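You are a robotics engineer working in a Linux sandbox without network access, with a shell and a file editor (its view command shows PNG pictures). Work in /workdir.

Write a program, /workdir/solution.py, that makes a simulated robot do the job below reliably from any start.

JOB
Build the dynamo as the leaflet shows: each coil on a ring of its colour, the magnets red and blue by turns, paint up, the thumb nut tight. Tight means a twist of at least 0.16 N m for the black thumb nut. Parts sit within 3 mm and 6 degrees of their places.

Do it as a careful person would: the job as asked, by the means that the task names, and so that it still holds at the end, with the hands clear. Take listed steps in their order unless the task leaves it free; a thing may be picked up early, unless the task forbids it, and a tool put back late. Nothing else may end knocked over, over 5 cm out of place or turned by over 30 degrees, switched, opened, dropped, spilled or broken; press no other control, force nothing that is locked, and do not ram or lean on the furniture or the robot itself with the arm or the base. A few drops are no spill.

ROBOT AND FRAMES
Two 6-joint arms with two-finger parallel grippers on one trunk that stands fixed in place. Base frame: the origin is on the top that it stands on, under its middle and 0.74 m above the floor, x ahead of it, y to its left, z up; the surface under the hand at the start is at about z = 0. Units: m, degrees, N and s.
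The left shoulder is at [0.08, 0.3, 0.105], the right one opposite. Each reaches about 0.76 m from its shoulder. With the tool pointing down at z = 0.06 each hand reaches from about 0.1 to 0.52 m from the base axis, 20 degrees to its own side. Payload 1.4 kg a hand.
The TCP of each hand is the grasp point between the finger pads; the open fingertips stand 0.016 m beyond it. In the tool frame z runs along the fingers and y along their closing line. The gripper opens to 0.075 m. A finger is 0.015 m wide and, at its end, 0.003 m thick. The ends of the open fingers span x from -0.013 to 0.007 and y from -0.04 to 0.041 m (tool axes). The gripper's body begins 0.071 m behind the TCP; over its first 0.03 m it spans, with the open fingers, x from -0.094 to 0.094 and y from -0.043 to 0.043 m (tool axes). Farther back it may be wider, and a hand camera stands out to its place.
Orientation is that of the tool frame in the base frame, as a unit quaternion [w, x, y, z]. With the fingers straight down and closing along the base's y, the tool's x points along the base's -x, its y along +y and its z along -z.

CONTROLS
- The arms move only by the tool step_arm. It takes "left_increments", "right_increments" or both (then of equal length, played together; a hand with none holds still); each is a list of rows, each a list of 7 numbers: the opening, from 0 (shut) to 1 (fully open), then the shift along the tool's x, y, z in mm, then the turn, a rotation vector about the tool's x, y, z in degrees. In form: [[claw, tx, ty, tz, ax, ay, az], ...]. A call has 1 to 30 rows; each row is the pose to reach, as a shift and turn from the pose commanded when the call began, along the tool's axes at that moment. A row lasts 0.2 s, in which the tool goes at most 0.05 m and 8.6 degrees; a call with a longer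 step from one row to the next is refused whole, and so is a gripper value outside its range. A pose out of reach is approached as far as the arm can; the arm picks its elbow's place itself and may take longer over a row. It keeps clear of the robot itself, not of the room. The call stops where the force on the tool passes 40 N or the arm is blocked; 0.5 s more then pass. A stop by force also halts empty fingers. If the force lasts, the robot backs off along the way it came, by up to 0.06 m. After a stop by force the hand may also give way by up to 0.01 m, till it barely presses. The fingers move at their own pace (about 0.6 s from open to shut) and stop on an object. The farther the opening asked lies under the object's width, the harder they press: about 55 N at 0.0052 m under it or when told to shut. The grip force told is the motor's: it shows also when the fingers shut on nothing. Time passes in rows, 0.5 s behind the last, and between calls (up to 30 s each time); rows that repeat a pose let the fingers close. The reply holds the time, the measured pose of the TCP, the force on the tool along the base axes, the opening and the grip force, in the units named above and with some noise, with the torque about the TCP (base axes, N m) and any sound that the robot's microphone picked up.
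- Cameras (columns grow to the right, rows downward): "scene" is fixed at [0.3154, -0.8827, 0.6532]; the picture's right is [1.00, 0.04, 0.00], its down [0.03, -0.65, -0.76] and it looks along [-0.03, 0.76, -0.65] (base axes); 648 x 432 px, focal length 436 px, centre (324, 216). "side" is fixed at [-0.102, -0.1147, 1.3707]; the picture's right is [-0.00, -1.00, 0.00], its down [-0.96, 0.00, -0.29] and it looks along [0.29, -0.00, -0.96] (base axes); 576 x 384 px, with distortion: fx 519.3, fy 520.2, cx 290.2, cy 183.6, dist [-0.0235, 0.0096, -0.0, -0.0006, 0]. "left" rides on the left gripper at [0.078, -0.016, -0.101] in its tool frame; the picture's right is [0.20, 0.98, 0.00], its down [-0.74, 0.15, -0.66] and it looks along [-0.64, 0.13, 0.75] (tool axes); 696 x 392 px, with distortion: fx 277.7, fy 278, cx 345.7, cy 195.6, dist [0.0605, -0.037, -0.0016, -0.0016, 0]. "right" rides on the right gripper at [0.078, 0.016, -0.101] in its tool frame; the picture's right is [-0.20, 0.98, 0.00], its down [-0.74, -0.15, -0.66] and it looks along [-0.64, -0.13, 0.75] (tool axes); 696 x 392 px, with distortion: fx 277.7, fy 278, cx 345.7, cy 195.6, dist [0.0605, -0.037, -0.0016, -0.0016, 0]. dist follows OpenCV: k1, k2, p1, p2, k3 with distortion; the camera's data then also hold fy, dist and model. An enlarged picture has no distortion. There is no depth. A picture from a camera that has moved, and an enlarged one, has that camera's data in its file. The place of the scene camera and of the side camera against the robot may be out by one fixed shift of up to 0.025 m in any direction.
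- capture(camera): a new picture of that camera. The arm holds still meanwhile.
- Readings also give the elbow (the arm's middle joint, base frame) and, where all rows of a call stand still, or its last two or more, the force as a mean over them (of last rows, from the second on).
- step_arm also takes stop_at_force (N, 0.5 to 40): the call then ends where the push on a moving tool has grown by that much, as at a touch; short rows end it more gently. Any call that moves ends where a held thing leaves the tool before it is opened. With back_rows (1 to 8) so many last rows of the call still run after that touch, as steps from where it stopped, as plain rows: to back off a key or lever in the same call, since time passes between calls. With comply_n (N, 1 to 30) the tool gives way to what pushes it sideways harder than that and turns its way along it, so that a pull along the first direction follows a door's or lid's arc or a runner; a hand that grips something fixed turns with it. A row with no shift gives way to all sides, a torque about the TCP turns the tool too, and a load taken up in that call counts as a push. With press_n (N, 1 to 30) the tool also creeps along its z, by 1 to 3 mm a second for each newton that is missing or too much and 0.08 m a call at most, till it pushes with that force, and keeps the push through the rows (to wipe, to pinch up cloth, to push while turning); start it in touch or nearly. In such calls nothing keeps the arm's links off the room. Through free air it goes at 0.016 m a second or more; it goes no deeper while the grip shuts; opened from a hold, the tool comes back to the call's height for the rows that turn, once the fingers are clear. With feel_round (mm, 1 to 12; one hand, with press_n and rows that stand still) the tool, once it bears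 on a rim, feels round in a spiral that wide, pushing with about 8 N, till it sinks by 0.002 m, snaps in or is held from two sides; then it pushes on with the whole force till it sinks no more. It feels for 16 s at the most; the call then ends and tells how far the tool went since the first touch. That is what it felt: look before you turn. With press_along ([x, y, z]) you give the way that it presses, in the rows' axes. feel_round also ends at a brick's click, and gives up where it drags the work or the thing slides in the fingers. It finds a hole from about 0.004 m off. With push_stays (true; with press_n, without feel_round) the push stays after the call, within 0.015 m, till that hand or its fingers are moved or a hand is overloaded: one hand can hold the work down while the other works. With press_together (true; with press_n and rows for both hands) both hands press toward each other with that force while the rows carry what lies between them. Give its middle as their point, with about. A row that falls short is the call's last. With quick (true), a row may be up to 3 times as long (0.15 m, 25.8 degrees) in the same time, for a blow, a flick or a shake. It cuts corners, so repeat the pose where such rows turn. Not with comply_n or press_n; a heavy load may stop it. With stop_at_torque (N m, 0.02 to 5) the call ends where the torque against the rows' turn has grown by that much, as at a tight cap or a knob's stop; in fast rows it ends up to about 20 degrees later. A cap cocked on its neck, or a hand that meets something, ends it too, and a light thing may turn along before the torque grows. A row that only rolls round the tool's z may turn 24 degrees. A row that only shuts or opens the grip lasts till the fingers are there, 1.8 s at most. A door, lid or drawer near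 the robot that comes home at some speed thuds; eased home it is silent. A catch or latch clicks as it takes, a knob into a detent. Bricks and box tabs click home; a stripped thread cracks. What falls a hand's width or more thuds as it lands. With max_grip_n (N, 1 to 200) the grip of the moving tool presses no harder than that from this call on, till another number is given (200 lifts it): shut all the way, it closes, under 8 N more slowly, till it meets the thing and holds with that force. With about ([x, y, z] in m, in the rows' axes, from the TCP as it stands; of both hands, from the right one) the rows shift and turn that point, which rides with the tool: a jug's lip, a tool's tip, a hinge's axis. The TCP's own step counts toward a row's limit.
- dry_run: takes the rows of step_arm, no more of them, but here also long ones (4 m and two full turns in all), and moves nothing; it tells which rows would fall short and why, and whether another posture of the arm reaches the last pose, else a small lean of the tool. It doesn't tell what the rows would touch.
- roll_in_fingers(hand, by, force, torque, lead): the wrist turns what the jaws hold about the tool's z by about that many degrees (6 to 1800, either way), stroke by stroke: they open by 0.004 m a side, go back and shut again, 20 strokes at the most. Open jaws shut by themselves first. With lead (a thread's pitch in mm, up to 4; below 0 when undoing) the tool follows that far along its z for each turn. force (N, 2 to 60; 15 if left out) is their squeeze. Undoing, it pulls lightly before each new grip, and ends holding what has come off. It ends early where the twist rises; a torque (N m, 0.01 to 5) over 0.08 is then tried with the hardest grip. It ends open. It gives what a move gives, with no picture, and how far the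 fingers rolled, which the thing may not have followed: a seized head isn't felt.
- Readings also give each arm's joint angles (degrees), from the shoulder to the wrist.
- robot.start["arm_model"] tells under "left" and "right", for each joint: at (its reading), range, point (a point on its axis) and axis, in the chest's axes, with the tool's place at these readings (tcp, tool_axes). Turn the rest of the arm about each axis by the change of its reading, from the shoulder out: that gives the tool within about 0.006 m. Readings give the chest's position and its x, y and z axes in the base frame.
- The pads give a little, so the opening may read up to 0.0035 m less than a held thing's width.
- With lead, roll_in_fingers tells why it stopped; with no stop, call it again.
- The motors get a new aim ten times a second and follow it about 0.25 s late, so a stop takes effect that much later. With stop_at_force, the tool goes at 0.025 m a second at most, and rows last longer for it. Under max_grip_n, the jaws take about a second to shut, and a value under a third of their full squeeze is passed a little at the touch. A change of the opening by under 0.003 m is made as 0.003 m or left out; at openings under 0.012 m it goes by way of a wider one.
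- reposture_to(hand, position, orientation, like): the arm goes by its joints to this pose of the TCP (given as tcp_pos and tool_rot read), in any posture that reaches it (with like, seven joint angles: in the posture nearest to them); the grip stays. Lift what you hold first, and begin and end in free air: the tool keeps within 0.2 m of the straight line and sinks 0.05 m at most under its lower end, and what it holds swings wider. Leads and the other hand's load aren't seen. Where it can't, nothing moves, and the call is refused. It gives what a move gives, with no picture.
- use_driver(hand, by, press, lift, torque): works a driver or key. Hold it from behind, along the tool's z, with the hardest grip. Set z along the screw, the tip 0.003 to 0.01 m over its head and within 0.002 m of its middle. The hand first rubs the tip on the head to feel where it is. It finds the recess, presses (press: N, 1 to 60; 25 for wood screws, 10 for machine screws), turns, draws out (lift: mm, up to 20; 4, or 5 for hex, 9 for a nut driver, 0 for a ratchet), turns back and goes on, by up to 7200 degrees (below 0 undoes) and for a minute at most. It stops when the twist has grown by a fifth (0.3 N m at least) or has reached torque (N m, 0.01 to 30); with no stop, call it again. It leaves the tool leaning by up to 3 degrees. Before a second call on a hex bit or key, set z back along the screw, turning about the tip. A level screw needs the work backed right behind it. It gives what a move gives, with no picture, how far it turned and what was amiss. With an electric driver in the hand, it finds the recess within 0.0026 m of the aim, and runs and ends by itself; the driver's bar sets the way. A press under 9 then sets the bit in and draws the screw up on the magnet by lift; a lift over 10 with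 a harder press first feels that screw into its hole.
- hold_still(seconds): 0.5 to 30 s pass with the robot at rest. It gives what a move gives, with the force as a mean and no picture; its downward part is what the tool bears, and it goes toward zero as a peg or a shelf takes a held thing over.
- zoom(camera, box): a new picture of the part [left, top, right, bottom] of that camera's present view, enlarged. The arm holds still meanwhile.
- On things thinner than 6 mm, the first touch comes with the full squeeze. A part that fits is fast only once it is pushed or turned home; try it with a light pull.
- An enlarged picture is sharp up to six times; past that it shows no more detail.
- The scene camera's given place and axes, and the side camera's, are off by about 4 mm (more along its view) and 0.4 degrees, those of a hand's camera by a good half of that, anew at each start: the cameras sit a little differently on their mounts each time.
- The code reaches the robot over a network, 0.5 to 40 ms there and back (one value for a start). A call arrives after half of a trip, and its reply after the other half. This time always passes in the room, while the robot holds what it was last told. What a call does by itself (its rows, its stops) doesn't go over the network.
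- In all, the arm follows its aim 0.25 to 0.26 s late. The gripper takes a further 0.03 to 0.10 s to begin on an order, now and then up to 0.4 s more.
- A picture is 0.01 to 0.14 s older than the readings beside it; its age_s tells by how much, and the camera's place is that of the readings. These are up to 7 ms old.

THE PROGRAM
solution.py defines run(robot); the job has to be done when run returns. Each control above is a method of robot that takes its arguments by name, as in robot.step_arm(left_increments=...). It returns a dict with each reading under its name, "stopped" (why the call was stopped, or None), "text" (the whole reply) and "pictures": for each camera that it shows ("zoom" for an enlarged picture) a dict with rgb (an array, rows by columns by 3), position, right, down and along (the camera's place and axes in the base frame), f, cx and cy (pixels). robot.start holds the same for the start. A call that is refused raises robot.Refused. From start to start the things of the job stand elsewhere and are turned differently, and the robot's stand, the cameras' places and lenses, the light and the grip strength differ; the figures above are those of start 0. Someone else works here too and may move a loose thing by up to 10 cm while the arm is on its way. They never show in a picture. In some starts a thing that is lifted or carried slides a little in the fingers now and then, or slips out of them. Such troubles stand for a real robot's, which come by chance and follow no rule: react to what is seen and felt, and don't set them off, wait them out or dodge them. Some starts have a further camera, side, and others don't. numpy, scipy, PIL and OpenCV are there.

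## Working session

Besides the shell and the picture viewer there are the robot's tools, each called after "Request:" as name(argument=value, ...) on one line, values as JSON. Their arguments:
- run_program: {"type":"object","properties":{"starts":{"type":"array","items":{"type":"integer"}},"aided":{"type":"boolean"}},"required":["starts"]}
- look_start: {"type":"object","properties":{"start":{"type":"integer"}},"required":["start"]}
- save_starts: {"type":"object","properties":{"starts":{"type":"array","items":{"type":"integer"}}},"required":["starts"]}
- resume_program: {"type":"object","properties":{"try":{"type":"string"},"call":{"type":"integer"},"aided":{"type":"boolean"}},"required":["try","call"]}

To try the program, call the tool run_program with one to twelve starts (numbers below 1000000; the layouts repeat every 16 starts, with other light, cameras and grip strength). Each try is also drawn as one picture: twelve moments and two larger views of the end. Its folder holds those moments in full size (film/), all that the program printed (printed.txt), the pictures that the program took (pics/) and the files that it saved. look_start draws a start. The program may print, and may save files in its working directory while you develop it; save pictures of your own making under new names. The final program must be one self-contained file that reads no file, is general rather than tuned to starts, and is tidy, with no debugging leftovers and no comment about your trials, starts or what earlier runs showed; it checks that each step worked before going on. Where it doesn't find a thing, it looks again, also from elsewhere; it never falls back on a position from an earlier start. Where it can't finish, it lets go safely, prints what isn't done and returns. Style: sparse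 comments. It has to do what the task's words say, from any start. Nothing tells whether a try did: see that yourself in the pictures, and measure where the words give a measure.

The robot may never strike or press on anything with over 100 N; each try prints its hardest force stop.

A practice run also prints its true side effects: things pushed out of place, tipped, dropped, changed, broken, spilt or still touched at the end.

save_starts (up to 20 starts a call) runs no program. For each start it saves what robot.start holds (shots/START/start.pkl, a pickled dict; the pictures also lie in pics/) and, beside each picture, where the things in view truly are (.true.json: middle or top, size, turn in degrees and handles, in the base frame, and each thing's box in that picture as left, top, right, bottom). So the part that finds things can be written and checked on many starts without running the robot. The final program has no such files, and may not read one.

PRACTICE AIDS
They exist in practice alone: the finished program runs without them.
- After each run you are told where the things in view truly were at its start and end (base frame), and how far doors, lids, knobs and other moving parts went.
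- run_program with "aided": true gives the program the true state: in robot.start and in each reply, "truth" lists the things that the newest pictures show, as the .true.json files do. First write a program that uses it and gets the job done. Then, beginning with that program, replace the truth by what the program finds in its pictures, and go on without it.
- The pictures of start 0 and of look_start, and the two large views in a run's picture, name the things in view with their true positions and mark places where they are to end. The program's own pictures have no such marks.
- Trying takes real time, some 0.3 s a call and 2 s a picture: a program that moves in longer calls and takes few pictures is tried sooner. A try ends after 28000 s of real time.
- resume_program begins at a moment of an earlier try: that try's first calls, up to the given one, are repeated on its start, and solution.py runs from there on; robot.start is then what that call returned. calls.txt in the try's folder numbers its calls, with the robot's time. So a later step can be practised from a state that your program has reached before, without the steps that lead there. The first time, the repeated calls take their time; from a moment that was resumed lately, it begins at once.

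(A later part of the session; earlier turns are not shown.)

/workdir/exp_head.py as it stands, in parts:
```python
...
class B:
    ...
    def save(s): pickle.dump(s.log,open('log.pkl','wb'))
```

Request:
run_program(starts=[0])

```text
start 0: the program ran to its end; ended at 74 s after 92 calls; force stops 0; side effects: none; picture: runs/004_start0/film.png
truly, at the start (base frame, m): yellow coil middle [0.455, 0.011, 0.009], turned -109.0 degrees; green coil middle [0.138, 0.037, 0.009], turned -83.0 degrees; white coil middle [0.326, 0.027, 0.009], turned -138.0 degrees; yellow coil middle [0.25, 0.015, 0.009], turned -117.0 degrees; green coil middle [0.329, 0.281, 0.009], turned 31.0 degrees; white coil middle [0.318, 0.163, 0.009], turned -109.0 degrees; brass shaft sleeve middle [0.438, 0.072, 0.012], turned 59.0 degrees; rotor bearing middle [0.45, -0.062, 0.005], turned 171.0 degrees; magnet rotor middle [0.407, -0.324, 0.013], turned -93.0 degrees; rotor bearing middle [0.384, 0.144, 0.005], turned 4.0 degrees; red rotor magnet middle [0.289, -0.238, 0.008], turned -66.0 degrees; blue rotor magnet middle [0.265, -0.305, 0.008], turned -143.0 degrees; red rotor magnet middle [0.178, -0.18, 0.008], turned 11.0 degrees; blue rotor magnet middle [0.278, -0.402, 0.008], turned 86.0 degrees; black thumb nut middle [0.311, -0.54, 0.008], turned -101.0 degrees; stator plate middle [0.303, -0.11, 0.037], turned -90.0 degrees
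truly, at the end (base frame, m): yellow coil middle [0.455, 0.011, 0.009], turned -109.0 degrees; green coil middle [0.138, 0.037, 0.009], turned -83.0 degrees; white coil middle [0.326, 0.027, 0.009], turned -138.0 degrees; yellow coil middle [0.25, 0.015, 0.009], turned -117.0 degrees; green coil middle [0.329, 0.281, 0.009], turned 31.0 degrees; white coil middle [0.318, 0.163, 0.009], turned -109.0 degrees; brass shaft sleeve middle [0.438, 0.072, 0.012], turned 59.0 degrees; rotor bearing middle [0.45, -0.062, 0.005], turned 171.0 degrees; magnet rotor middle [0.407, -0.324, 0.013], turned -93.0 degrees; rotor bearing middle [0.384, 0.144, 0.005], turned 4.0 degrees; red rotor magnet middle [0.289, -0.238, 0.008], turned -66.0 degrees; blue rotor magnet middle [0.265, -0.305, 0.008], turned -143.0 degrees; red rotor magnet middle [0.178, -0.18, 0.008], turned 11.0 degrees; blue rotor magnet middle [0.278, -0.402, 0.008], turned 86.0 degrees; black thumb nut middle [0.311, -0.54, 0.008], turned -101.0 degrees; stator plate middle [0.303, -0.11, 0.037], turned -90.0 degrees
0.0745 49.2 2.85
go 2 [0.25  0.015 0.11 ] err [ 1.4  0.1 -3.2] [-0.1  -0.06  0.27] [-1.3, -2.6, -1.2] [58.8, 32.4, 0.0, 67.0, 80.7, 90.1, -0.4] None 0.0745 50.2 3.24
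go 4 [0.138 0.037 0.11 ] err [ 0.8 -0.7 -0.8] [-0.39  0.13  0.12] [-0.2, -3.2, -1.5] [76.8, 26.7, 0.0, 75.1, 78.5, 89.9, -0.2] None 0.0745 51.5 3.77
go 2 [0.138 0.037 0.055] err [-1.   1.5  3.5] [ 0.34  0.12 -0.04] [0.9, 0.5, 1.4] [77.1, 27.2, 0.0, 85.9, 66.6, 89.8, 0.2] None 0.0745 52.5 2.16
go 2 [0.138 0.037 0.11 ] err [-0.4 -0.1 -3.5] [ 0.02  0.16 -0.04] [0.1, 0.1, -1.4] [76.9, 26.4, 0.0, 76.1, 77.4, 89.9, 0.0] None 0.0745 53.5 2.63
go 7 [0.326 0.027 0.11 ] err [-29.2   0.5   1.3] [ 0.25 -0.52  3.79] [-2.6, -4.5, -1.7] [54.2, 42.8, 0.0, 48.7, 88.0, 90.2, -0.5] None 0.0745 55.4 5.61
go 3 [0.326 0.027 0.055] err [ 0.9 -1.8  0.5] [-0.21 -0.1  -0.05] [0.0, 0.6, 1.0] [50.7, 47.0, 0.0, 54.3, 78.8, 90.2, -0.1] None 0.0745 56.5 2.55
go 2 [0.326 0.027 0.11 ] err [  1.1  -1.4 -17.7] [ 0.3  -0.36  0.05] [-2.7, -3.9, -1.8] [50.7, 47.8, 0.0, 44.3, 87.3, 90.1, -0.2] None 0.0745 57.6 2.17
go 11 [ 0.33 -0.3   0.13] err [-2.9  0.6 -1.9] [-0.23  0.23 -0.34] [-1.0, -0.3, -1.0] [0.2, 8.7, 0.0, 94.6, 76.9, 90.2, 0.4] None 0.0745 60.3 6.74
go 6 [0.384 0.144 0.11 ] err [-0.7 -0.5  0.4] [-0.09  0.32  0.13] [-3.9, 0.3, -2.3] [25.7, 24.8, 0.0, 76.9, 73.5, 89.8, 0.2] None 0.0749 62.1 5.01
go 2 [0.384 0.144 0.06 ] err [ 1.1 -0.3  0.9] [-0.21 -0.24  0.14] [0.0, 0.4, 1.7] [25.6, 25.4, 0.0, 87.3, 62.0, 89.9, 0.1] None 0.0749 63.1 2.77
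go 4 [0.438 0.072 0.11 ] err [-1.9  2.1 -1.9] [-0.12 -0.32 -0.14] [-4.6, 3.5, -2.4] [31.1, 48.7, 0.0, 38.5, 87.4, 90.1, -0.1] None 0.0749 64.5 3.49
go 2 [0.438 0.072 0.06 ] err [ 1.1 -2.5  0.1] [ 0.35  0.5  -0.26] [4.9, -4.5, 1.2] [31.3, 48.6, 0.0, 49.9, 77.1, 90.1, 0.0] None 0.0749 65.4 2.45
go 9 [0.33 0.3  0.13] err [-0.7  1.  -0.3] [ 0.23 -0.34  0.34] [0.9, -0.1, -0.8] [-0.1, 8.7, 0.0, 94.1, 76.9, 90.2, 0.2] None 0.0749 68.4 8.32
go 1 [0.33 0.3  0.13] err [-0.2  0.5  0.8] [ 0.   -0.11  0.  ] [-2.3, -0.5, -2.0] [-0.1, 9.0, 0.0, 93.5, 77.4, 90.0, -0.1] None 0.0449 69.8 3.41
go 1 [0.33 0.3  0.13] err [-0.5 -0.6 -0.2] [ 0.    0.23 -0.23] [-3.0, 0.9, -1.0] [0.1, 9.1, 0.0, 93.6, 77.4, 90.0, -0.1] None 0.03 71.3 3.44
go 1 [0.33 0.3  0.13] err [ 0.4 -0.2  0.2] [ 0.    0.11 -0.11] [-2.0, 0.8, -1.1] [0.0, 9.3, 0.0, 93.4, 77.4, 90.0, -0.1] None 0.0148 72.7 3.33
go 1 [0.33 0.3  0.13] err [ 0.2 -0.1 -0.1] [ 0.    0.11 -0.11] [0.7, 0.7, -0.5] [0.0, 9.2, 0.0, 93.5, 77.3, 90.0, -0.1] None 0.0 74.1 3.16
```

```bash
cd /workdir; cat > lm.py <<'EOF'
import sys,pickle,re,cv2,numpy as np
from PIL import Image, ImageDraw
def montage(ims,out,cols,scale=1.0,tags=None):
    ims=[Image.fromarray(np.ascontiguousarray(i)) for i in ims]
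    ims=[im.resize((int(im.width*scale),int(im.height*scale)),Image.LANCZOS) for im in ims]
    w=max(i.width for i in ims);h=max(i.height for i in ims)
    M=Image.new('RGB',(w*cols,h*((len(ims)+cols-1)//cols)))
    for k,im in enumerate(ims):
        if tags: ImageDraw.Draw(im).text((3,3),str(tags[k]),fill=(0,255,255))
        M.paste(im,((k%cols)*w,(k//cols)*h))
    M.save(out)
if __name__=='__main__':
    L=pickle.load(open(sys.argv[1],'rb'))
    S=[(i,l) for i,l in enumerate(L) if re.search(sys.argv[2],l['tag']+('F' if 'dist' in l['pic'] else 'Z'))]
    montage([l['pic']['rgb'] for i,l in S],sys.argv[3],int(sys.argv[4]),float(sys.argv[5]),[f"{i} {l['tag']}" for i,l in S])
EOF
python3 lm.py runs/004_start0/log.pkl grip v/a.png 3 0.9; python3 lm.py runs/004_start0/log.pkl '^(nut|blue|rotor|red|yellow|green|white|bearing|sleeve)Z' v/b.png 3 0.9;  python3 lm.py runs/004_start0/log.pkl '^fing(1|0.4|0.2)F' v/c.png 3 0.8
```

```text
(no output)
```

View /workdir/v/a.png

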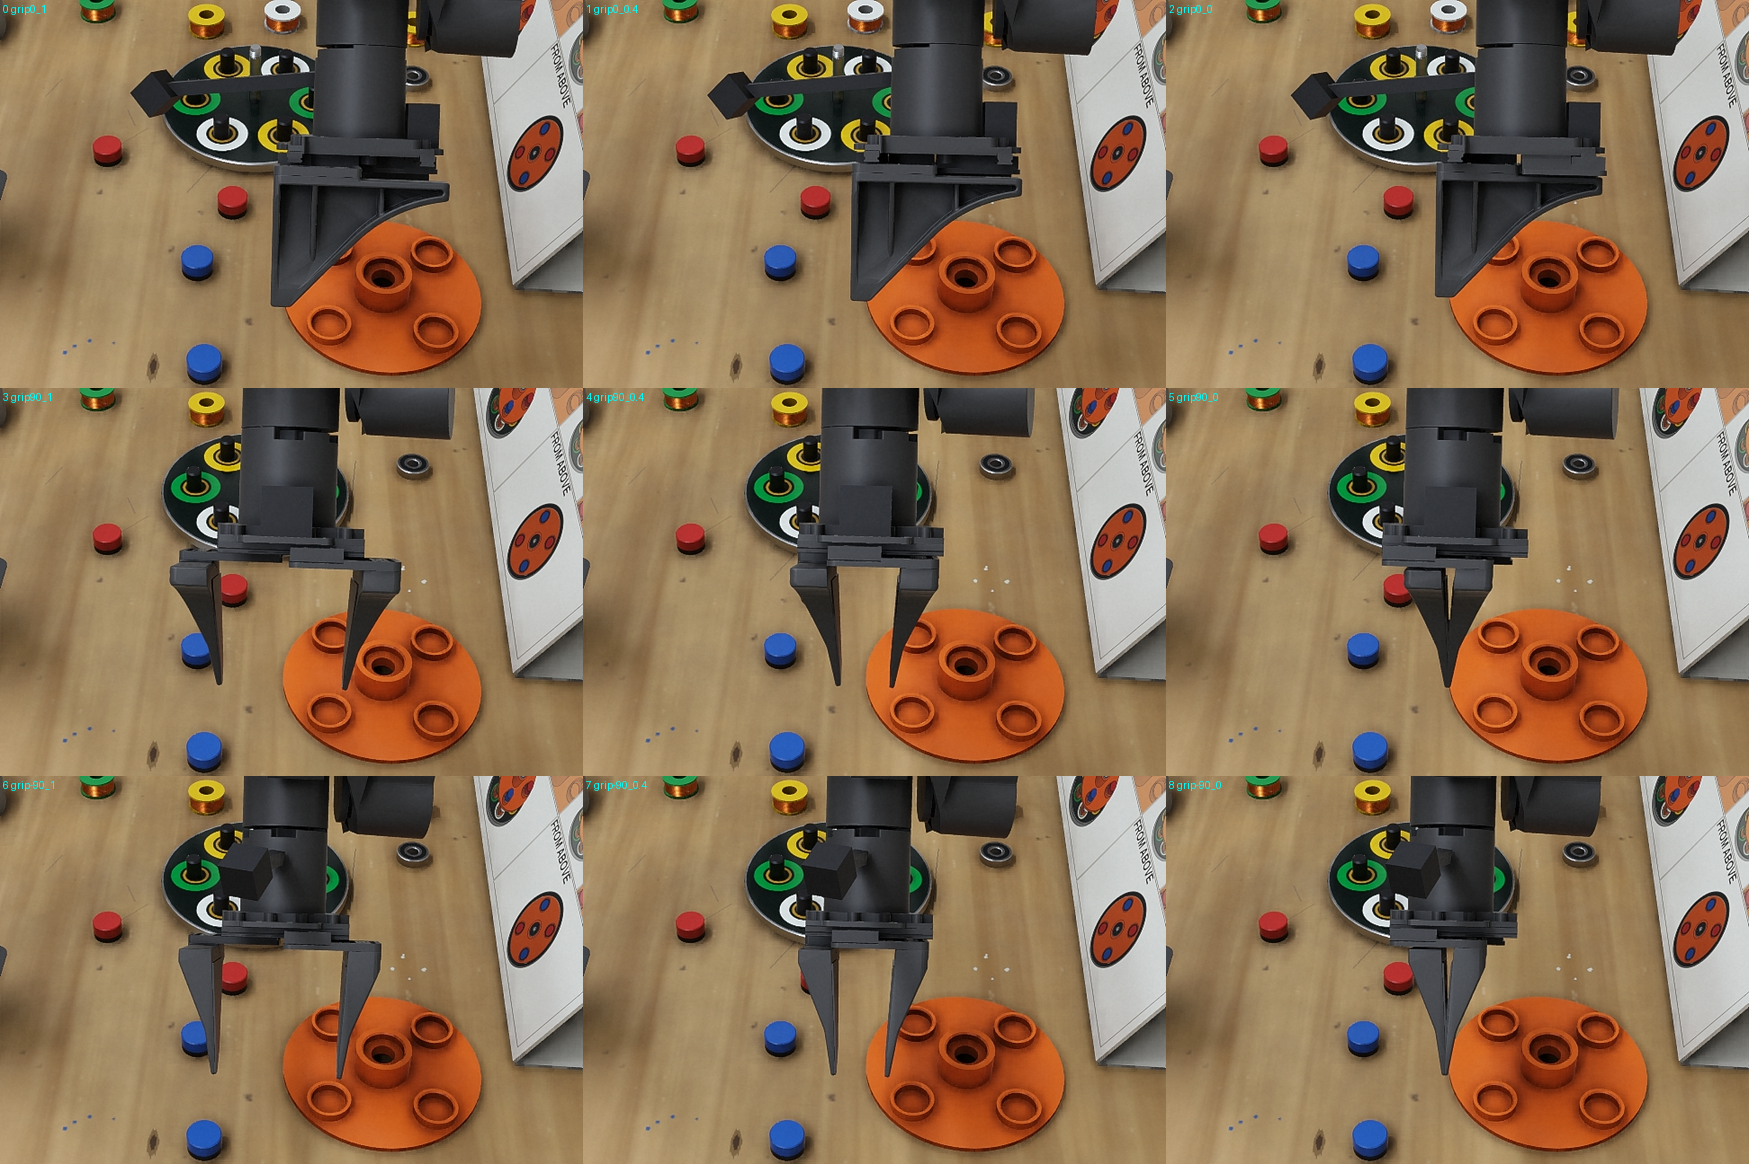

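View /workdir/v/b.png

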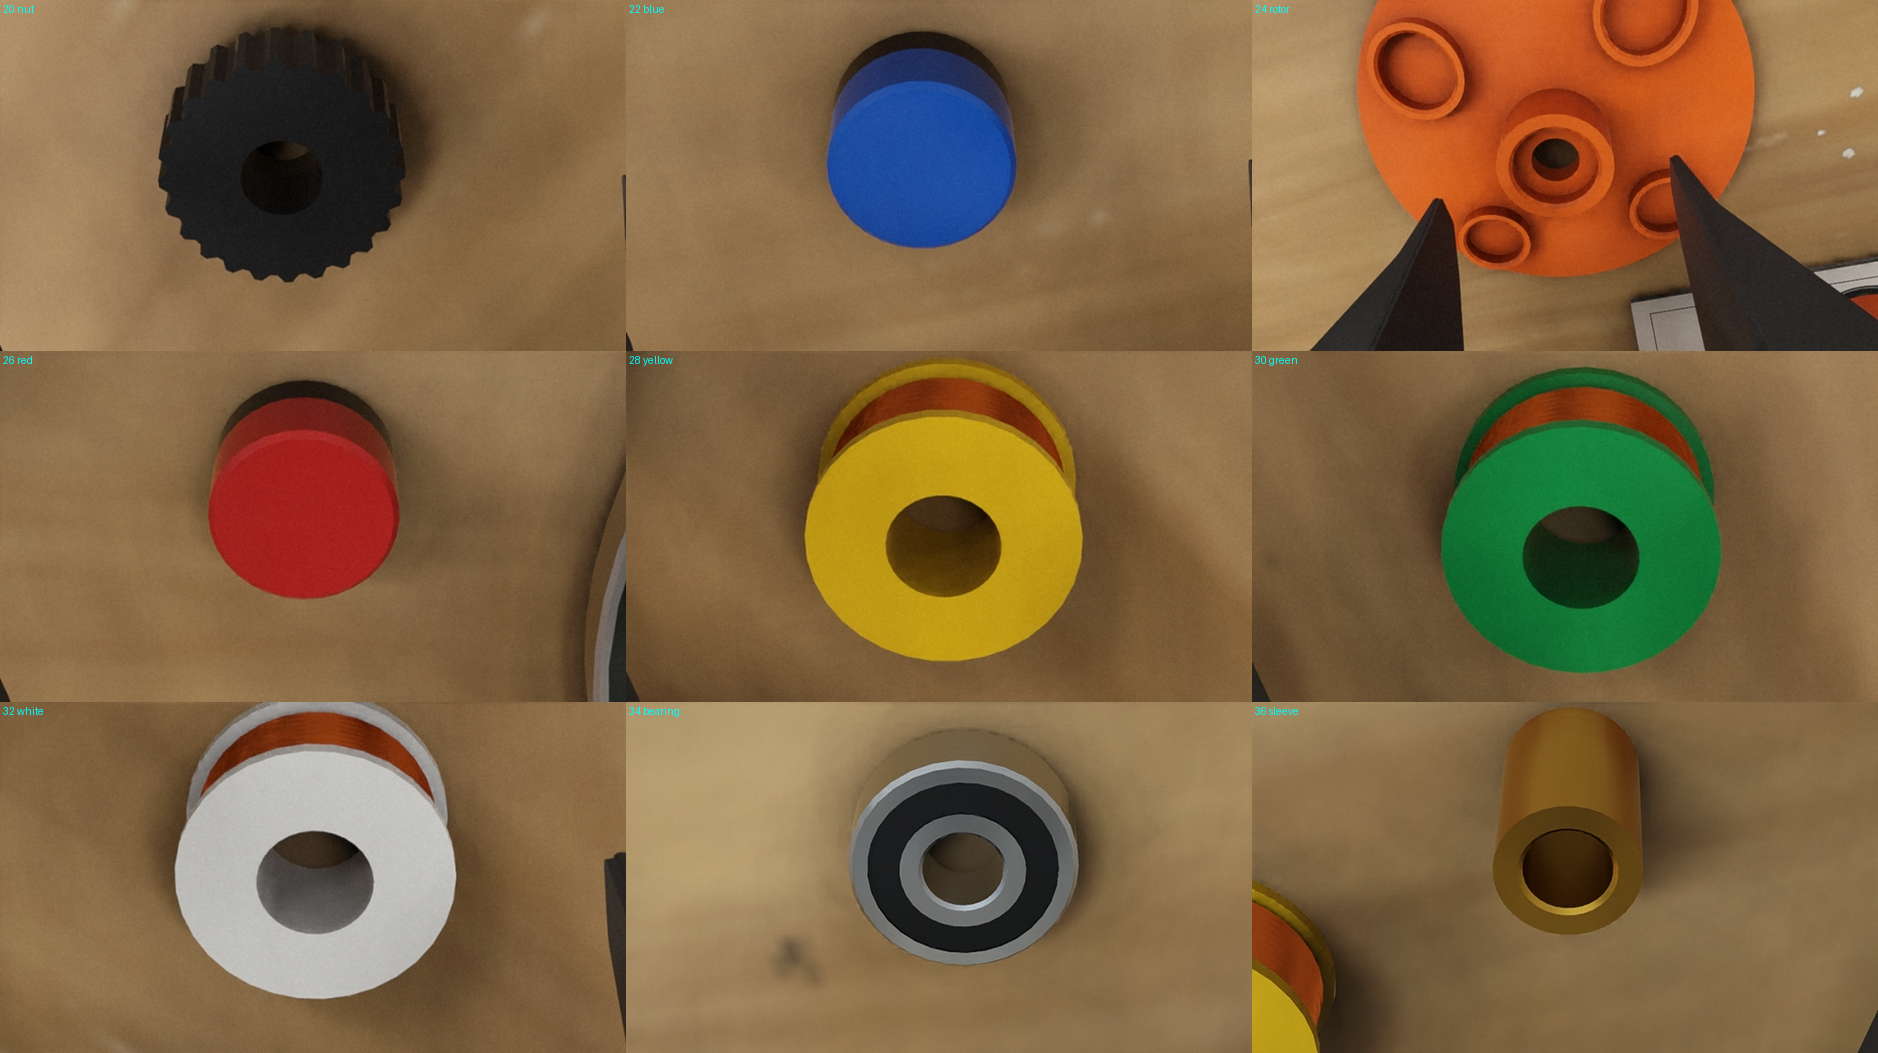

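View /workdir/v/c.png

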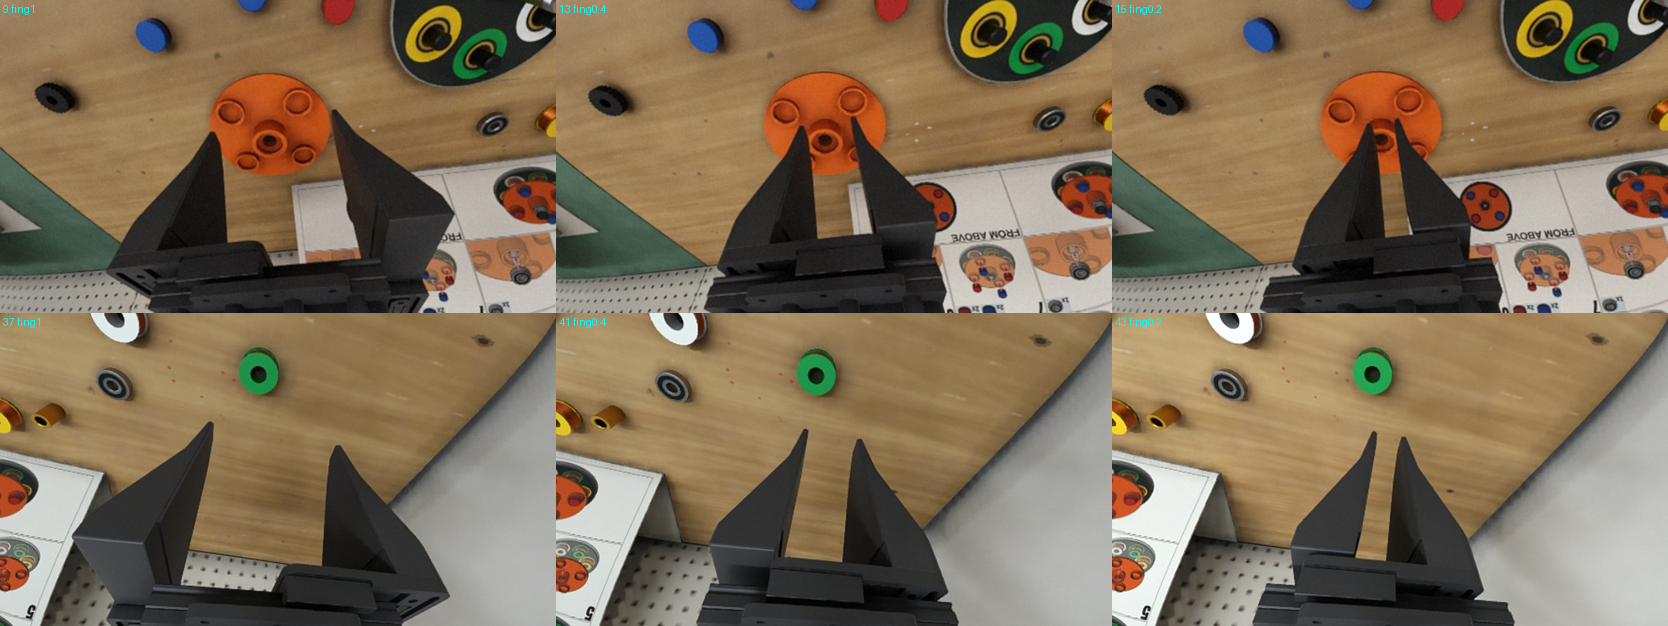

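```bash
cd /workdir
cat > meas0.py <<'EOF'
import numpy as np, cv2, json, pickle
from scipy.spatial.transform import Rotation as Rot
from scipy.optimize import least_squares
from PIL import Image
class View:
    def __init__(s,pic):
        s.rgb=np.asarray(pic['rgb'],np.float32); s.pos=np.array(pic['position'],float)*1000
        u,_,vt=np.linalg.svd(np.array([pic['right'],pic['down'],pic['along']],float).T); s.axes=u@vt
        s.f=np.array([pic['f'],pic.get('fy',pic['f'])],float); s.c=np.array([pic['cx'],pic['cy']])-0.5
        s.dist=pic.get('dist')
    def project(s,P):
        q=(P-s.pos)@s.axes; xy=q[...,:2]/q[...,2:]
        if s.dist is not None:
            k1,k2,p1,p2,k3=s.dist; x,y=xy[...,0],xy[...,1]; r2=x*x+y*y; k=1+r2*(k1+r2*(k2+r2*k3))
            xy=np.stack([x*k+2*p1*x*y+p2*(r2+2*x*x),y*k+p1*(r2+2*y*y)+2*p2*x*y],-1)
        return xy*s.f+s.c
    def onplane(s,uv,z):
        d=np.append((np.array(uv)-s.c)/s.f,1)@s.axes.T
        return s.pos+d*(z-s.pos[2])/d[2]
    def sample(s,uv):
        return cv2.remap(s.rgb,uv[...,0].astype(np.float32),uv[...,1].astype(np.float32),cv2.INTER_LINEAR,borderValue=(np.nan,)*3)
def load(p):
    d=json.load(open(p+'.json')); d['rgb']=np.array(Image.open(p+'.png').convert('RGB')); return d
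def pts(x,c,r,z,a):
    P=np.stack([c[0]+r*np.cos(a),c[1]+r*np.sin(a),z+0*a],-1)
    return Rot.from_rotvec(x[3:6]).apply(P)+x[:3]
def arc(v,x,c,kind,n=90):
    a=np.linspace(0,2*np.pi,n,endpoint=False)
    C=Rot.from_rotvec(x[3:6]).inv().apply(v.pos-x[:3]); az=np.arctan2(C[1]-c[1],C[0]-c[0])
    if kind=='near': a=az+np.radians(np.linspace(-65,65,n//2))
    if kind=='far': a=az+np.pi+np.radians(np.linspace(-80,80,n//2))
    if kind=='farn': a=az+np.pi+np.radians(np.linspace(-45,45,n//2))
    return a
def find(v,x,c,r,z,a,L):
    uv=v.project(pts(x,c,r,z,a)); t=v.project(pts(x,c,r,z,a+1e-3))-uv; n=np.stack([t[:,1],-t[:,0]],-1); n/=np.linalg.norm(n,axis=1)[:,None]
    s=np.arange(-L-1.5,L+1.6,0.5); pr=v.sample(uv[:,None]+s[None,:,None]*n[:,None])
    g=np.nan_to_num(np.linalg.norm(pr[:,4:]-pr[:,:-4],axis=2)); k=np.argmax(g[:,1:-1],1)+1; i=np.arange(len(a))
    den=g[i,k-1]-2*g[i,k]+g[i,k+1]; off=np.clip(0.5*(g[i,k-1]-g[i,k+1])/np.where(den<0,den,-1e9),-1,1)
    ok=(g[i,k]>8)&np.isfinite(pr).all((1,2))
    return a[ok],(uv+(s[2:-2][k]+off*.5)[:,None]*n)[ok],n[ok]
def bundle(views,X,edges,G,free,Ls,yawfree=False):
    X=[np.array(x,float) for x in X]; G=dict(G)
    for it,L in enumerate(Ls):
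        fr=free if it>=2 else []
        obs=[]
        for vi,v in enumerate(views):
            for ei,(c,r,z,kind) in enumerate(edges(G)):
                obs.append((vi,ei,*find(v,X[vi],c,r,z,arc(v,X[vi],c,kind),L)))
        def res(p):
            g=dict(G); g.update(zip(fr,p[6*len(views):])); E=edges(g); out=[]
            for vi,ei,a,q,n in obs:
                c,r,z,_=E[ei]
                if len(a): out.append(((v:=views[vi]).project(pts(p[6*vi:6*vi+6],c,r,z,a))-q).__mul__(n).sum(1))
            if not yawfree: out.append(p[5:6*len(views):6]*100)
            return np.concatenate(out)
        s=least_squares(res,np.concatenate(X+[[G[k] for k in fr]]),loss='cauchy',f_scale=max(0.4,L/6),x_scale='jac')
        X=[s.x[6*i:6*i+6] for i in range(len(views))]; G.update(zip(fr,s.x[6*len(views):]))
    print('med res',np.median(abs(s.fun)).round(3),{k:round(float(G[k]),2) for k in G})
    for x in X: print('  ',x[:3].round(2),np.degrees(x[3:]).round(2))
    return X,G
def draw(v,x,E,S=2):
    im=cv2.resize(v.rgb.astype(np.uint8),None,fx=S,fy=S,interpolation=cv2.INTER_CUBIC)
    for c,r,z,kind in E:
        for u in v.project(pts(x,c,r,z,arc(v,x,c,kind,40))): cv2.circle(im,tuple(np.round((u+.5)*S-.5).astype(int).tolist()),1,(255,0,255),-1)
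    return im
EOF
cat > m1.py <<'EOF'
from meas0 import *
from lm import montage
V=[View(load(p)) for p in ['runs/002_start0/pics/006_zoom','runs/002_start0/pics/007_zoom','runs/003_start0/pics/008_zoom']]
def E(g):
    e=[((0,0),85,g['zr'],'far')]
    for k in range(6):
        c=g['R']*np.array([np.cos(k*np.pi/3),np.sin(k*np.pi/3)])
        e+=[(c,g['ro'],0,'all'),(c,g['ri'],0,'near')]
    return e
import itertools
ang=lambda k:54*np.array([np.cos(k*np.pi/3),np.sin(k*np.pi/3),0])
clicks=[{0:(282,106),1:(195,153),2:(194,250),3:(283,299),4:(371,250),5:(369,153)},
 {0:(447,224),1:(376,144),2:(237,141),3:(159,215),4:(223,300),5:(372,304)},
 {0:(275,331),1:(457,333),2:(563,157),5:(149,192)}]
X=[]
for v,c in zip(V,clicks):
    P=np.array([ang(k) for k in c]);U=np.array(list(c.values()),float)
    s=least_squares(lambda x:(v.project(Rot.from_rotvec(x[3:]).apply(P)+x[:3])-U).ravel(),[303,-110,8,0,0,0]);X.append(s.x);print(s.x.round(3))
G=dict(R=54,ro=22.7,ri=13.5,zr=-1)
X,G=bundle(V,X,lambda g:E(g)[1:],G,['ro','ri'],[8,5,3,2,2],True)
pickle.dump((X,G),open('m1.pkl','wb'))
ims=[]
for v,x in zip(V,X):
    g=np.arange(-95,95,0.25);xx,yy=np.meshgrid(g,g)
    P=Rot.from_rotvec(x[3:]).apply(np.stack([xx,yy,0*xx],-1).reshape(-1,3))+x[:3]
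    ims.append(np.nan_to_num(v.sample(v.project(P).reshape(*xx.shape,2))).astype(np.uint8))
    r=np.arange(80,88,0.25);a=arc(v,x,(0,0),'far')
    pr=np.array([np.nanmedian(v.sample(v.project(pts(x,(0,0),q,0,a))[None])[0],0) for q in r]); print([(float(q),int(p[0]),int(p[2])) for q,p in zip(r,pr)])
EOF
python3 m1.py
```

```text
[ 2.92764e+02 -1.12934e+02  8.88900e+00  1.80000e-02  2.40000e-02
  2.00000e-03]
[ 2.99576e+02 -1.03785e+02  9.92600e+00  3.00000e-03 -3.00000e-03
 -7.00000e-03]
[ 3.04025e+02 -1.12416e+02  1.20700e+01  1.25000e-01  1.03000e-01
  6.10000e-02]
med res 0.081 {'R': 54.0, 'ro': 22.61, 'ri': 14.16, 'zr': -1.0}
   [ 293.83 -112.76    5.48] [0.06 0.25 0.  ]
   [ 299.53 -104.12   10.22] [ 0.07 -0.11 -0.38]
   [ 305.91 -109.39    8.13] [0.93 0.21 1.08]
[(80.0, 37, 37), (80.25, 37, 37), (80.5, 37, 37), (80.75, 37, 37), (81.0, 37, 36), (81.25, 36, 36), (81.5, 36, 36), (81.75, 36, 36), (82.0, 36, 36), (82.25, 35, 35), (82.5, 32, 32), (82.75, 32, 32), (83.0, 47, 46), (83.25, 81, 81), (83.5, 118, 115), (83.75, 140, 136), (84.0, 143, 136), (84.25, 136, 124), (84.5, 119, 102), (84.75, 99, 78), (85.0, 82, 55), (85.25, 75, 41), (85.5, 74, 38), (85.75, 76, 36), (86.0, 78, 37), (86.25, 81, 39), (86.5, 86, 42), (86.75, 91, 44), (87.0, 95, 47), (87.25, 98, 49), (87.5, 102, 50), (87.75, 104, 52)]
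[(80.0, 24, 27), (80.25, 23, 27), (80.5, 23, 27), (80.75, 23, 27), (81.0, 23, 27), (81.25, 23, 27), (81.5, 23, 26), (81.75, 23, 26), (82.0, 22, 26), (82.25, 21, 24), (82.5, 21, 25), (82.75, 23, 27), (83.0, 36, 40), (83.25, 56, 58), (83.5, 78, 80), (83.75, 95, 93), (84.0, 102, 98), (84.25, 103, 93), (84.5, 104, 84), (84.75, 105, 75), (85.0, 107, 69), (85.25, 110, 66), (85.5, 112, 64), (85.75, 113, 62), (86.0, 115, 61), (86.25, 116, 60), (86.5, 115, 60), (86.75, 116, 60), (87.0, 116, 60), (87.25, 116, 60), (87.5, 117, 61), (87.75, 117, 61)]
[(80.0, 35, 34), (80.25, 35, 34), (80.5, 35, 34), (80.75, 35, 35), (81.0, 35, 34), (81.25, 36, 35), (81.5, 36, 34), (81.75, 35, 34), (82.0, 34, 34), (82.25, 35, 34), (82.5, 35, 33), (82.75, 37, 35), (83.0, 54, 51), (83.25, 92, 86), (83.5, 121, 115), (83.75, 130, 123), (84.0, 129, 119), (84.25, 127, 111), (84.5, 119, 93), (84.75, 110, 74), (85.0, 118, 68), (85.25, 123, 67), (85.5, 127, 65), (85.75, 127, 63), (86.0, 127, 62), (86.25, 127, 63), (86.5, 127, 63), (86.75, 127, 63), (87.0, 127, 64), (87.25, 128, 63), (87.5, 128, 63), (87.75, 129, 65)]
```

```bash
cd /workdir; cat > m2.py <<'EOF'
from meas0 import *
from lm import montage
V=[View(load(p)) for p in ['runs/002_start0/pics/006_zoom','runs/002_start0/pics/007_zoom','runs/003_start0/pics/008_zoom']]
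X,G=pickle.load(open('m1.pkl','rb'))
def E(g):
    e=[((0,0),g['rd'],0,'all'),((0,0),g['rs'],g['zs'],'all')]
    for k in range(6):
        c=g['R']*np.array([np.cos(k*np.pi/3),np.sin(k*np.pi/3)])
        e+=[(c,g['ro'],0,'all'),(c,g['ri'],0,'near'),(c,g['go'],0,'near'),(c,g['gi'],0,'near')]
    return e
G.update(rd=83.3,rs=4,zs=65,go=11.8,gi=9.3)
X,G=bundle(V,X,E,G,['ro','ri','rd','go','gi'],[3,2,2,2],True)
def E2(g):
    e=[((0,0),4,z,'all') for z in (65,)]+[((0,0),5,0,'near'),((0,0),85,-8,'near'),((0,0),85,-1.5,'all')]
    for k in range(6):
        c=g['R']*np.array([np.cos(k*np.pi/3),np.sin(k*np.pi/3)])
        e+=[(c,5.5,20,'all'),(c,7,0,'near')]
    return e
ims=[]
for v,x in list(zip(V,X))[1:]:
    v.rgb=255*(v.rgb/255)**0.55
    ims.append(draw(v,x,E2(G),3))
montage([ims[0][200:1200,500:1400],ims[1][170:1170,700:1600]],'v/a.png',2)
EOF
python3 m2.py
```

```text
med res 0.098 {'R': 54.0, 'ro': 22.61, 'ri': 14.15, 'zr': -1.0, 'rd': 83.27, 'rs': 4.0, 'zs': 65.0, 'go': 11.8, 'gi': 9.25}
   [ 294.61 -112.75    2.71] [ 0.01 -0.45 -0.  ]
   [ 299.53 -104.16   10.25] [ 0.06 -0.12 -0.38]
   [ 305.92 -109.38    8.06] [0.89 0.17 1.07]
```

View /workdir/v/a.png

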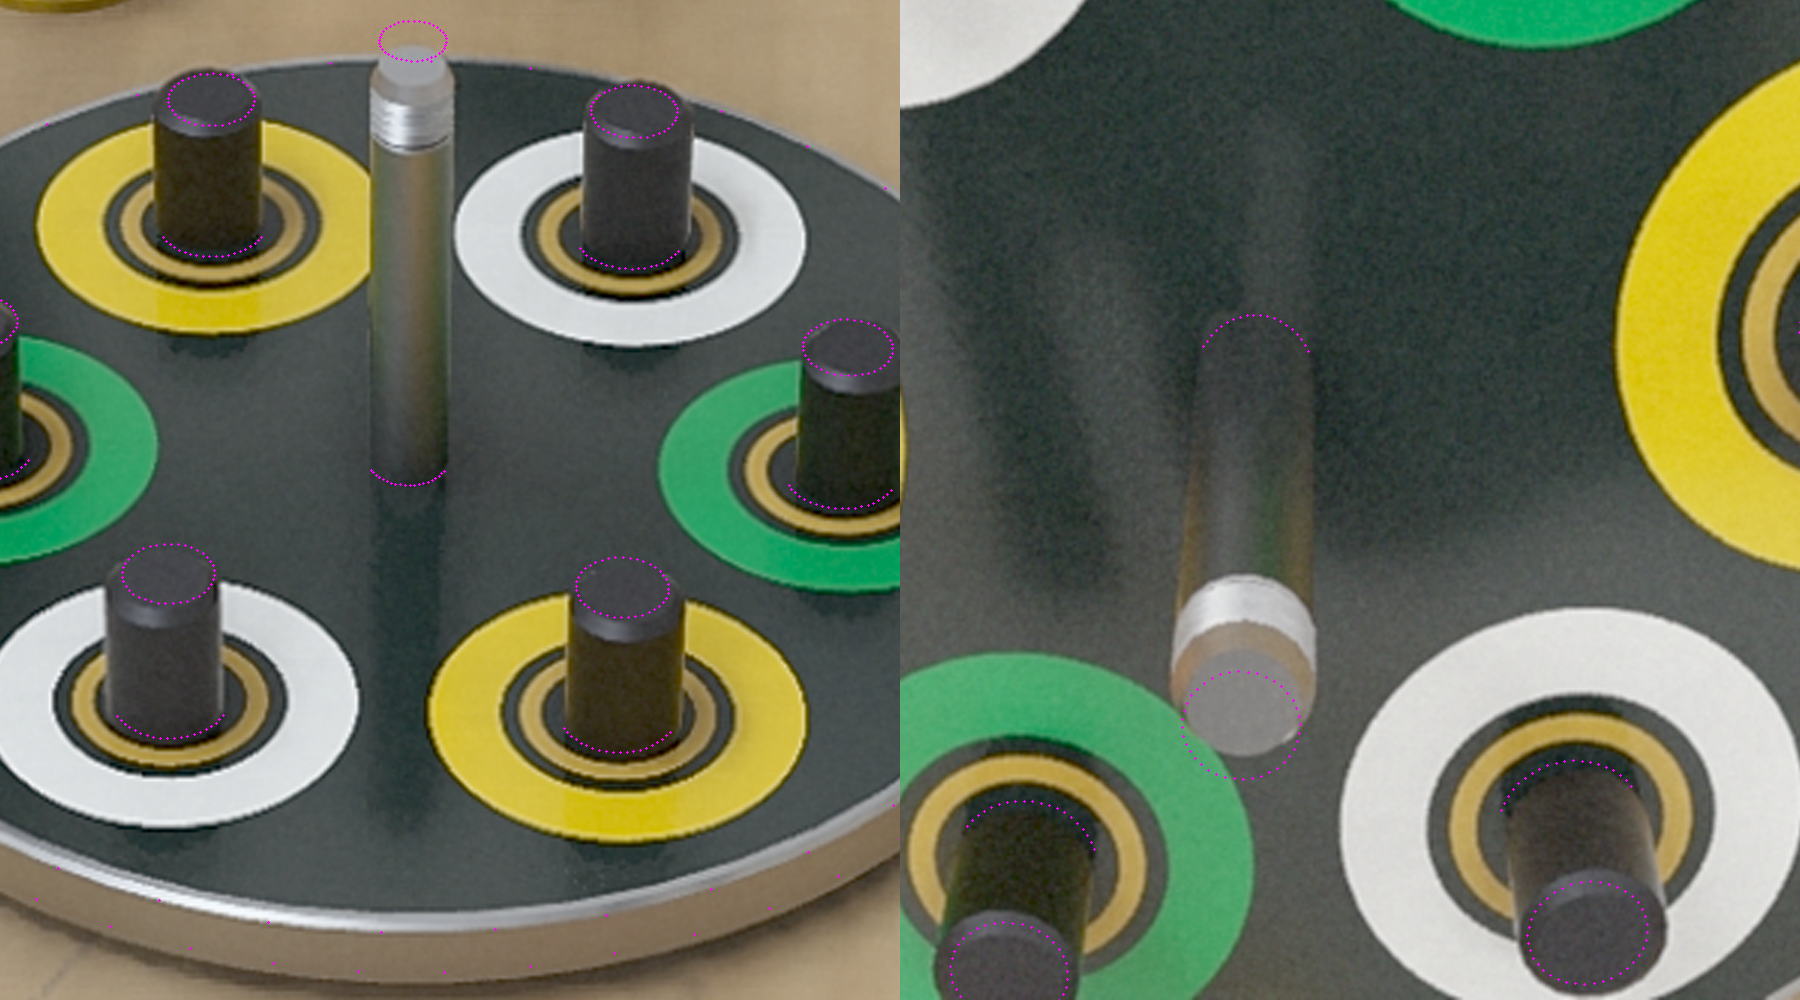

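```bash
cd /workdir; cat > m3.py <<'EOF'
from meas0 import *
from lm import montage
L=pickle.load(open('runs/004_start0/log.pkl','rb'))
def init(v,uv,z,rpx,r):
    d=np.append((np.array(uv)/0.9-v.c)/v.f,1); p=v.pos+v.axes@d*r*v.f[0]/(rpx/0.9); return [*p,0,0,0]
O=(0,0); ims=[]
def go(i,uv,rpx,r,E,G,free,E0,Ls=[8,5,3,2,2]):
    v=View(L[i]['pic']); x=init(v,uv,0,rpx,r); print(L[i]['tag'])
    X,G=bundle([v],[x],E0,G,[],[14,10,6,3]); X,G=bundle([v],X,E,G,free,Ls)
    ims.append(draw(v,X[0],E(G),1)); return v,X[0]
Ec=lambda g:[(O,18,0,'far'),(O,g['ri'],0,'all'),(O,18,0,'near'),(O,18,g['zf'],'near'),(O,18,g['zb'],'near')]
Ec0=lambda g:[(O,18,0,'far'),(O,g['ri'],0,'all')]
for i,uv in ((28,(318,193)),(30,(329,205)),(32,(315,178))):
    go(i,uv,139,18,Ec,dict(ri=7.5,zf=-1.5,zb=-18),['ri','zf','zb'],Ec0,[3,3,2,2,2])
Em=lambda g:[(O,12.5,-.7,'far'),(O,g['rt'],0,'near'),(O,12.5,g['zp'],'near'),(O,12.5,-16,'near')]
for i,uv in ((22,(296,168)),(26,(304,166))):
    go(i,uv,95,12.5,Em,dict(rt=11.8,zp=-11),['rt','zp'],lambda g:[(O,12.5,-.7,'far'),(O,12.5,-11,'near'),(O,12.5,-16,'near')],[3,3,2,2,2])
Eb=lambda g:[(O,g['so'],0,'all'),(O,g['si'],0,'all'),(O,15,-1,'near'),(O,g['ri'],-.5,'near'),(O,15,-.7,'far')]
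go(34,(337,167),114,15,Eb,dict(so=12.6,si=8.3,ri=5.4),['so','si','ri'],lambda g:Eb(g)[:2],[3,3,2,2,2])
Es=lambda g:[(O,9,0,'all'),(O,g['ri'],0,'near'),(O,g['rb'],g['zc'],'far'),(O,9,-24,'near')]
go(36,(316,170),75,9,Es,dict(ri=6,rb=5.4,zc=-.7),['ri','rb'],lambda g:[(O,9,0,'all'),(O,5.6,0,'all'),(O,9,-24,'near')],[3,3,2,2,2])
En=lambda g:[(O,15.5,0,'far'),(O,g['ri'],0,'all'),(O,15.5,-15,'near')]
go(20,(282,176),120,15.5,En,dict(ri=5.2),['ri'],En,[5,5,5,5,5])
montage(ims,'v/a.png',3,0.9)
EOF
python3 m3.py
cat > m4.py <<'EOF'
from meas0 import *
from lm import montage
L=pickle.load(open('runs/004_start0/log.pkl','rb'))
V=[View(load('runs/002_start0/pics/008_zoom')),View(L[24]['pic'])]
ang=lambda k:[55*np.cos(k*np.pi/2+np.pi/4),55*np.sin(k*np.pi/2+np.pi/4),9]
clicks=[{0:(447,118),1:(221,102),2:(214,277),3:(456,296),'h':(338,165)},
 {0:(1663-1252,203),1:(1645-1252,15),2:(1416-1252,72),3:(1494-1252,240),'h':(1555-1252,166)}]
X=[]
for v,c,sc in zip(V,clicks,(1,0.9)):
    P=np.array([ang(k) if k!='h' else [0,0,26] for k in c]);U=np.array(list(c.values()),float)/sc
    s=least_squares(lambda x:(v.project(Rot.from_rotvec(x[3:]).apply(P)+x[:3])-U).ravel(),[407,-324,0,0,0,0]);X.append(s.x);print(s.x.round(3),s.fun.round(0))
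O=(0,0)
def E(g):
    e=[(O,75,g['zd'],'far'),(O,75,0,'near'),(O,g['ho'],26,'all'),(O,g['hi'],26,'all'),(O,g['bo'],g['zb'],'all'),(O,g['ho'],g['zd'],'near')]
    for k in range(4):
        c=g['R']*np.array([np.cos(k*np.pi/2+np.pi/4),np.sin(k*np.pi/2+np.pi/4)])
        e+=[(c,g['po'],g['zp'],'all'),(c,g['pi'],g['zp'],'all'),(c,g['po'],g['zd'],'near')]
    return e
G=dict(zd=3,ho=20,hi=15.7,bo=8.5,zb=17,R=55,po=16,pi=13.2,zp=9)
X,G=bundle(V,X,E,G,list(G),[6,5,4,4,3,3,2,2],True)
montage([draw(v,x,E(G),2) for v,x in zip(V,X)],'v/b.png',2,0.7)
EOF
python3 m4.py
```

```text
yellow
med res 0.146 {'ri': 7.5, 'zf': -1.5, 'zb': -18.0}
   [252.03  17.82  17.23] [1.03 0.84 0.  ]
med res 0.156 {'ri': 7.52, 'zf': -2.07, 'zb': -17.96}
   [252.18  17.97  16.88] [ 1.15  0.74 -0.  ]
green
med res 0.221 {'ri': 7.5, 'zf': -1.5, 'zb': -18.0}
   [138.47  41.68  19.1 ] [0.98 1.29 0.  ]
med res 0.162 {'ri': 7.54, 'zf': -2.05, 'zb': -17.93}
   [138.56  41.89  18.74] [ 1.13  1.18 -0.  ]
white
med res 0.137 {'ri': 7.5, 'zf': -1.5, 'zb': -18.0}
   [327.49  28.3   16.38] [1.03 0.67 0.  ]
med res 0.127 {'ri': 7.53, 'zf': -2.08, 'zb': -17.99}
   [327.65  28.43  16.04] [1.12 0.55 0.  ]
blue
med res 0.332 {'rt': 11.8, 'zp': -11.0}
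   [ 255.44 -305.26   24.24] [ -5.85 -22.79  -0.  ]
med res 0.309 {'rt': 12.5, 'zp': -15.97}
   [ 257.82 -305.87   20.96] [ -5.01 -19.5    0.  ]
red
med res 0.322 {'rt': 11.8, 'zp': -11.0}
   [ 280.16 -239.95   24.01] [  1.   -23.26  -0.  ]
med res 0.358 {'rt': 13.1, 'zp': -15.91}
   [ 283.28 -239.83   19.85] [  0.9  -18.77  -0.  ]
bearing
med res 0.177 {'so': 12.6, 'si': 8.3, 'ri': 5.4}
   [384.78 146.75   7.97] [ 1.35 -0.06 -0.  ]
med res 0.166 {'so': 12.55, 'si': 8.31, 'ri': 5.59}
   [384.48 146.82   8.49] [ 1.37  0.21 -0.  ]
sleeve
med res 0.665 {'ri': 6.0, 'rb': 5.4, 'zc': -0.7}
   [436.41  72.8   24.71] [ 0.7  -0.63  0.  ]
med res 0.118 {'ri': 6.06, 'rb': 5.48, 'zc': -0.7}
   [435.72  72.96  26.6 ] [ 1.1  -0.15 -0.  ]
nut
med res 0.99 {'ri': 5.2}
   [ 308.45 -543.88   12.32] [-4.64 -2.86 -0.  ]
med res 0.601 {'ri': 5.51}
   [ 309.98 -546.34    7.26] [-3.08 -0.81  0.  ]
[ 4.03288e+02 -3.20248e+02 -9.77000e-01  5.00000e-03  1.00000e-03
 -5.40000e-02] [-1.  0.  1.  0.  0.  1. -1.  1.  0. -3.]
[ 4.08191e+02 -3.28485e+02 -7.33500e+00 -4.10000e-02  1.60000e-02
 -4.60000e-02] [-1.  1. -1. -2.  2. -0. -1. -1.  1.  3.]
med res 0.279 {'zd': 4.19, 'ho': 21.03, 'hi': 14.85, 'bo': 8.87, 'zb': 19.09, 'R': 55.05, 'po': 16.29, 'pi': 13.0, 'zp': 10.09}
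   [ 402.79 -322.84    1.07] [ 0.04 -0.09 -3.05]
   [ 407.88 -327.59   -5.33] [-0.03 -0.08 -1.62]
```

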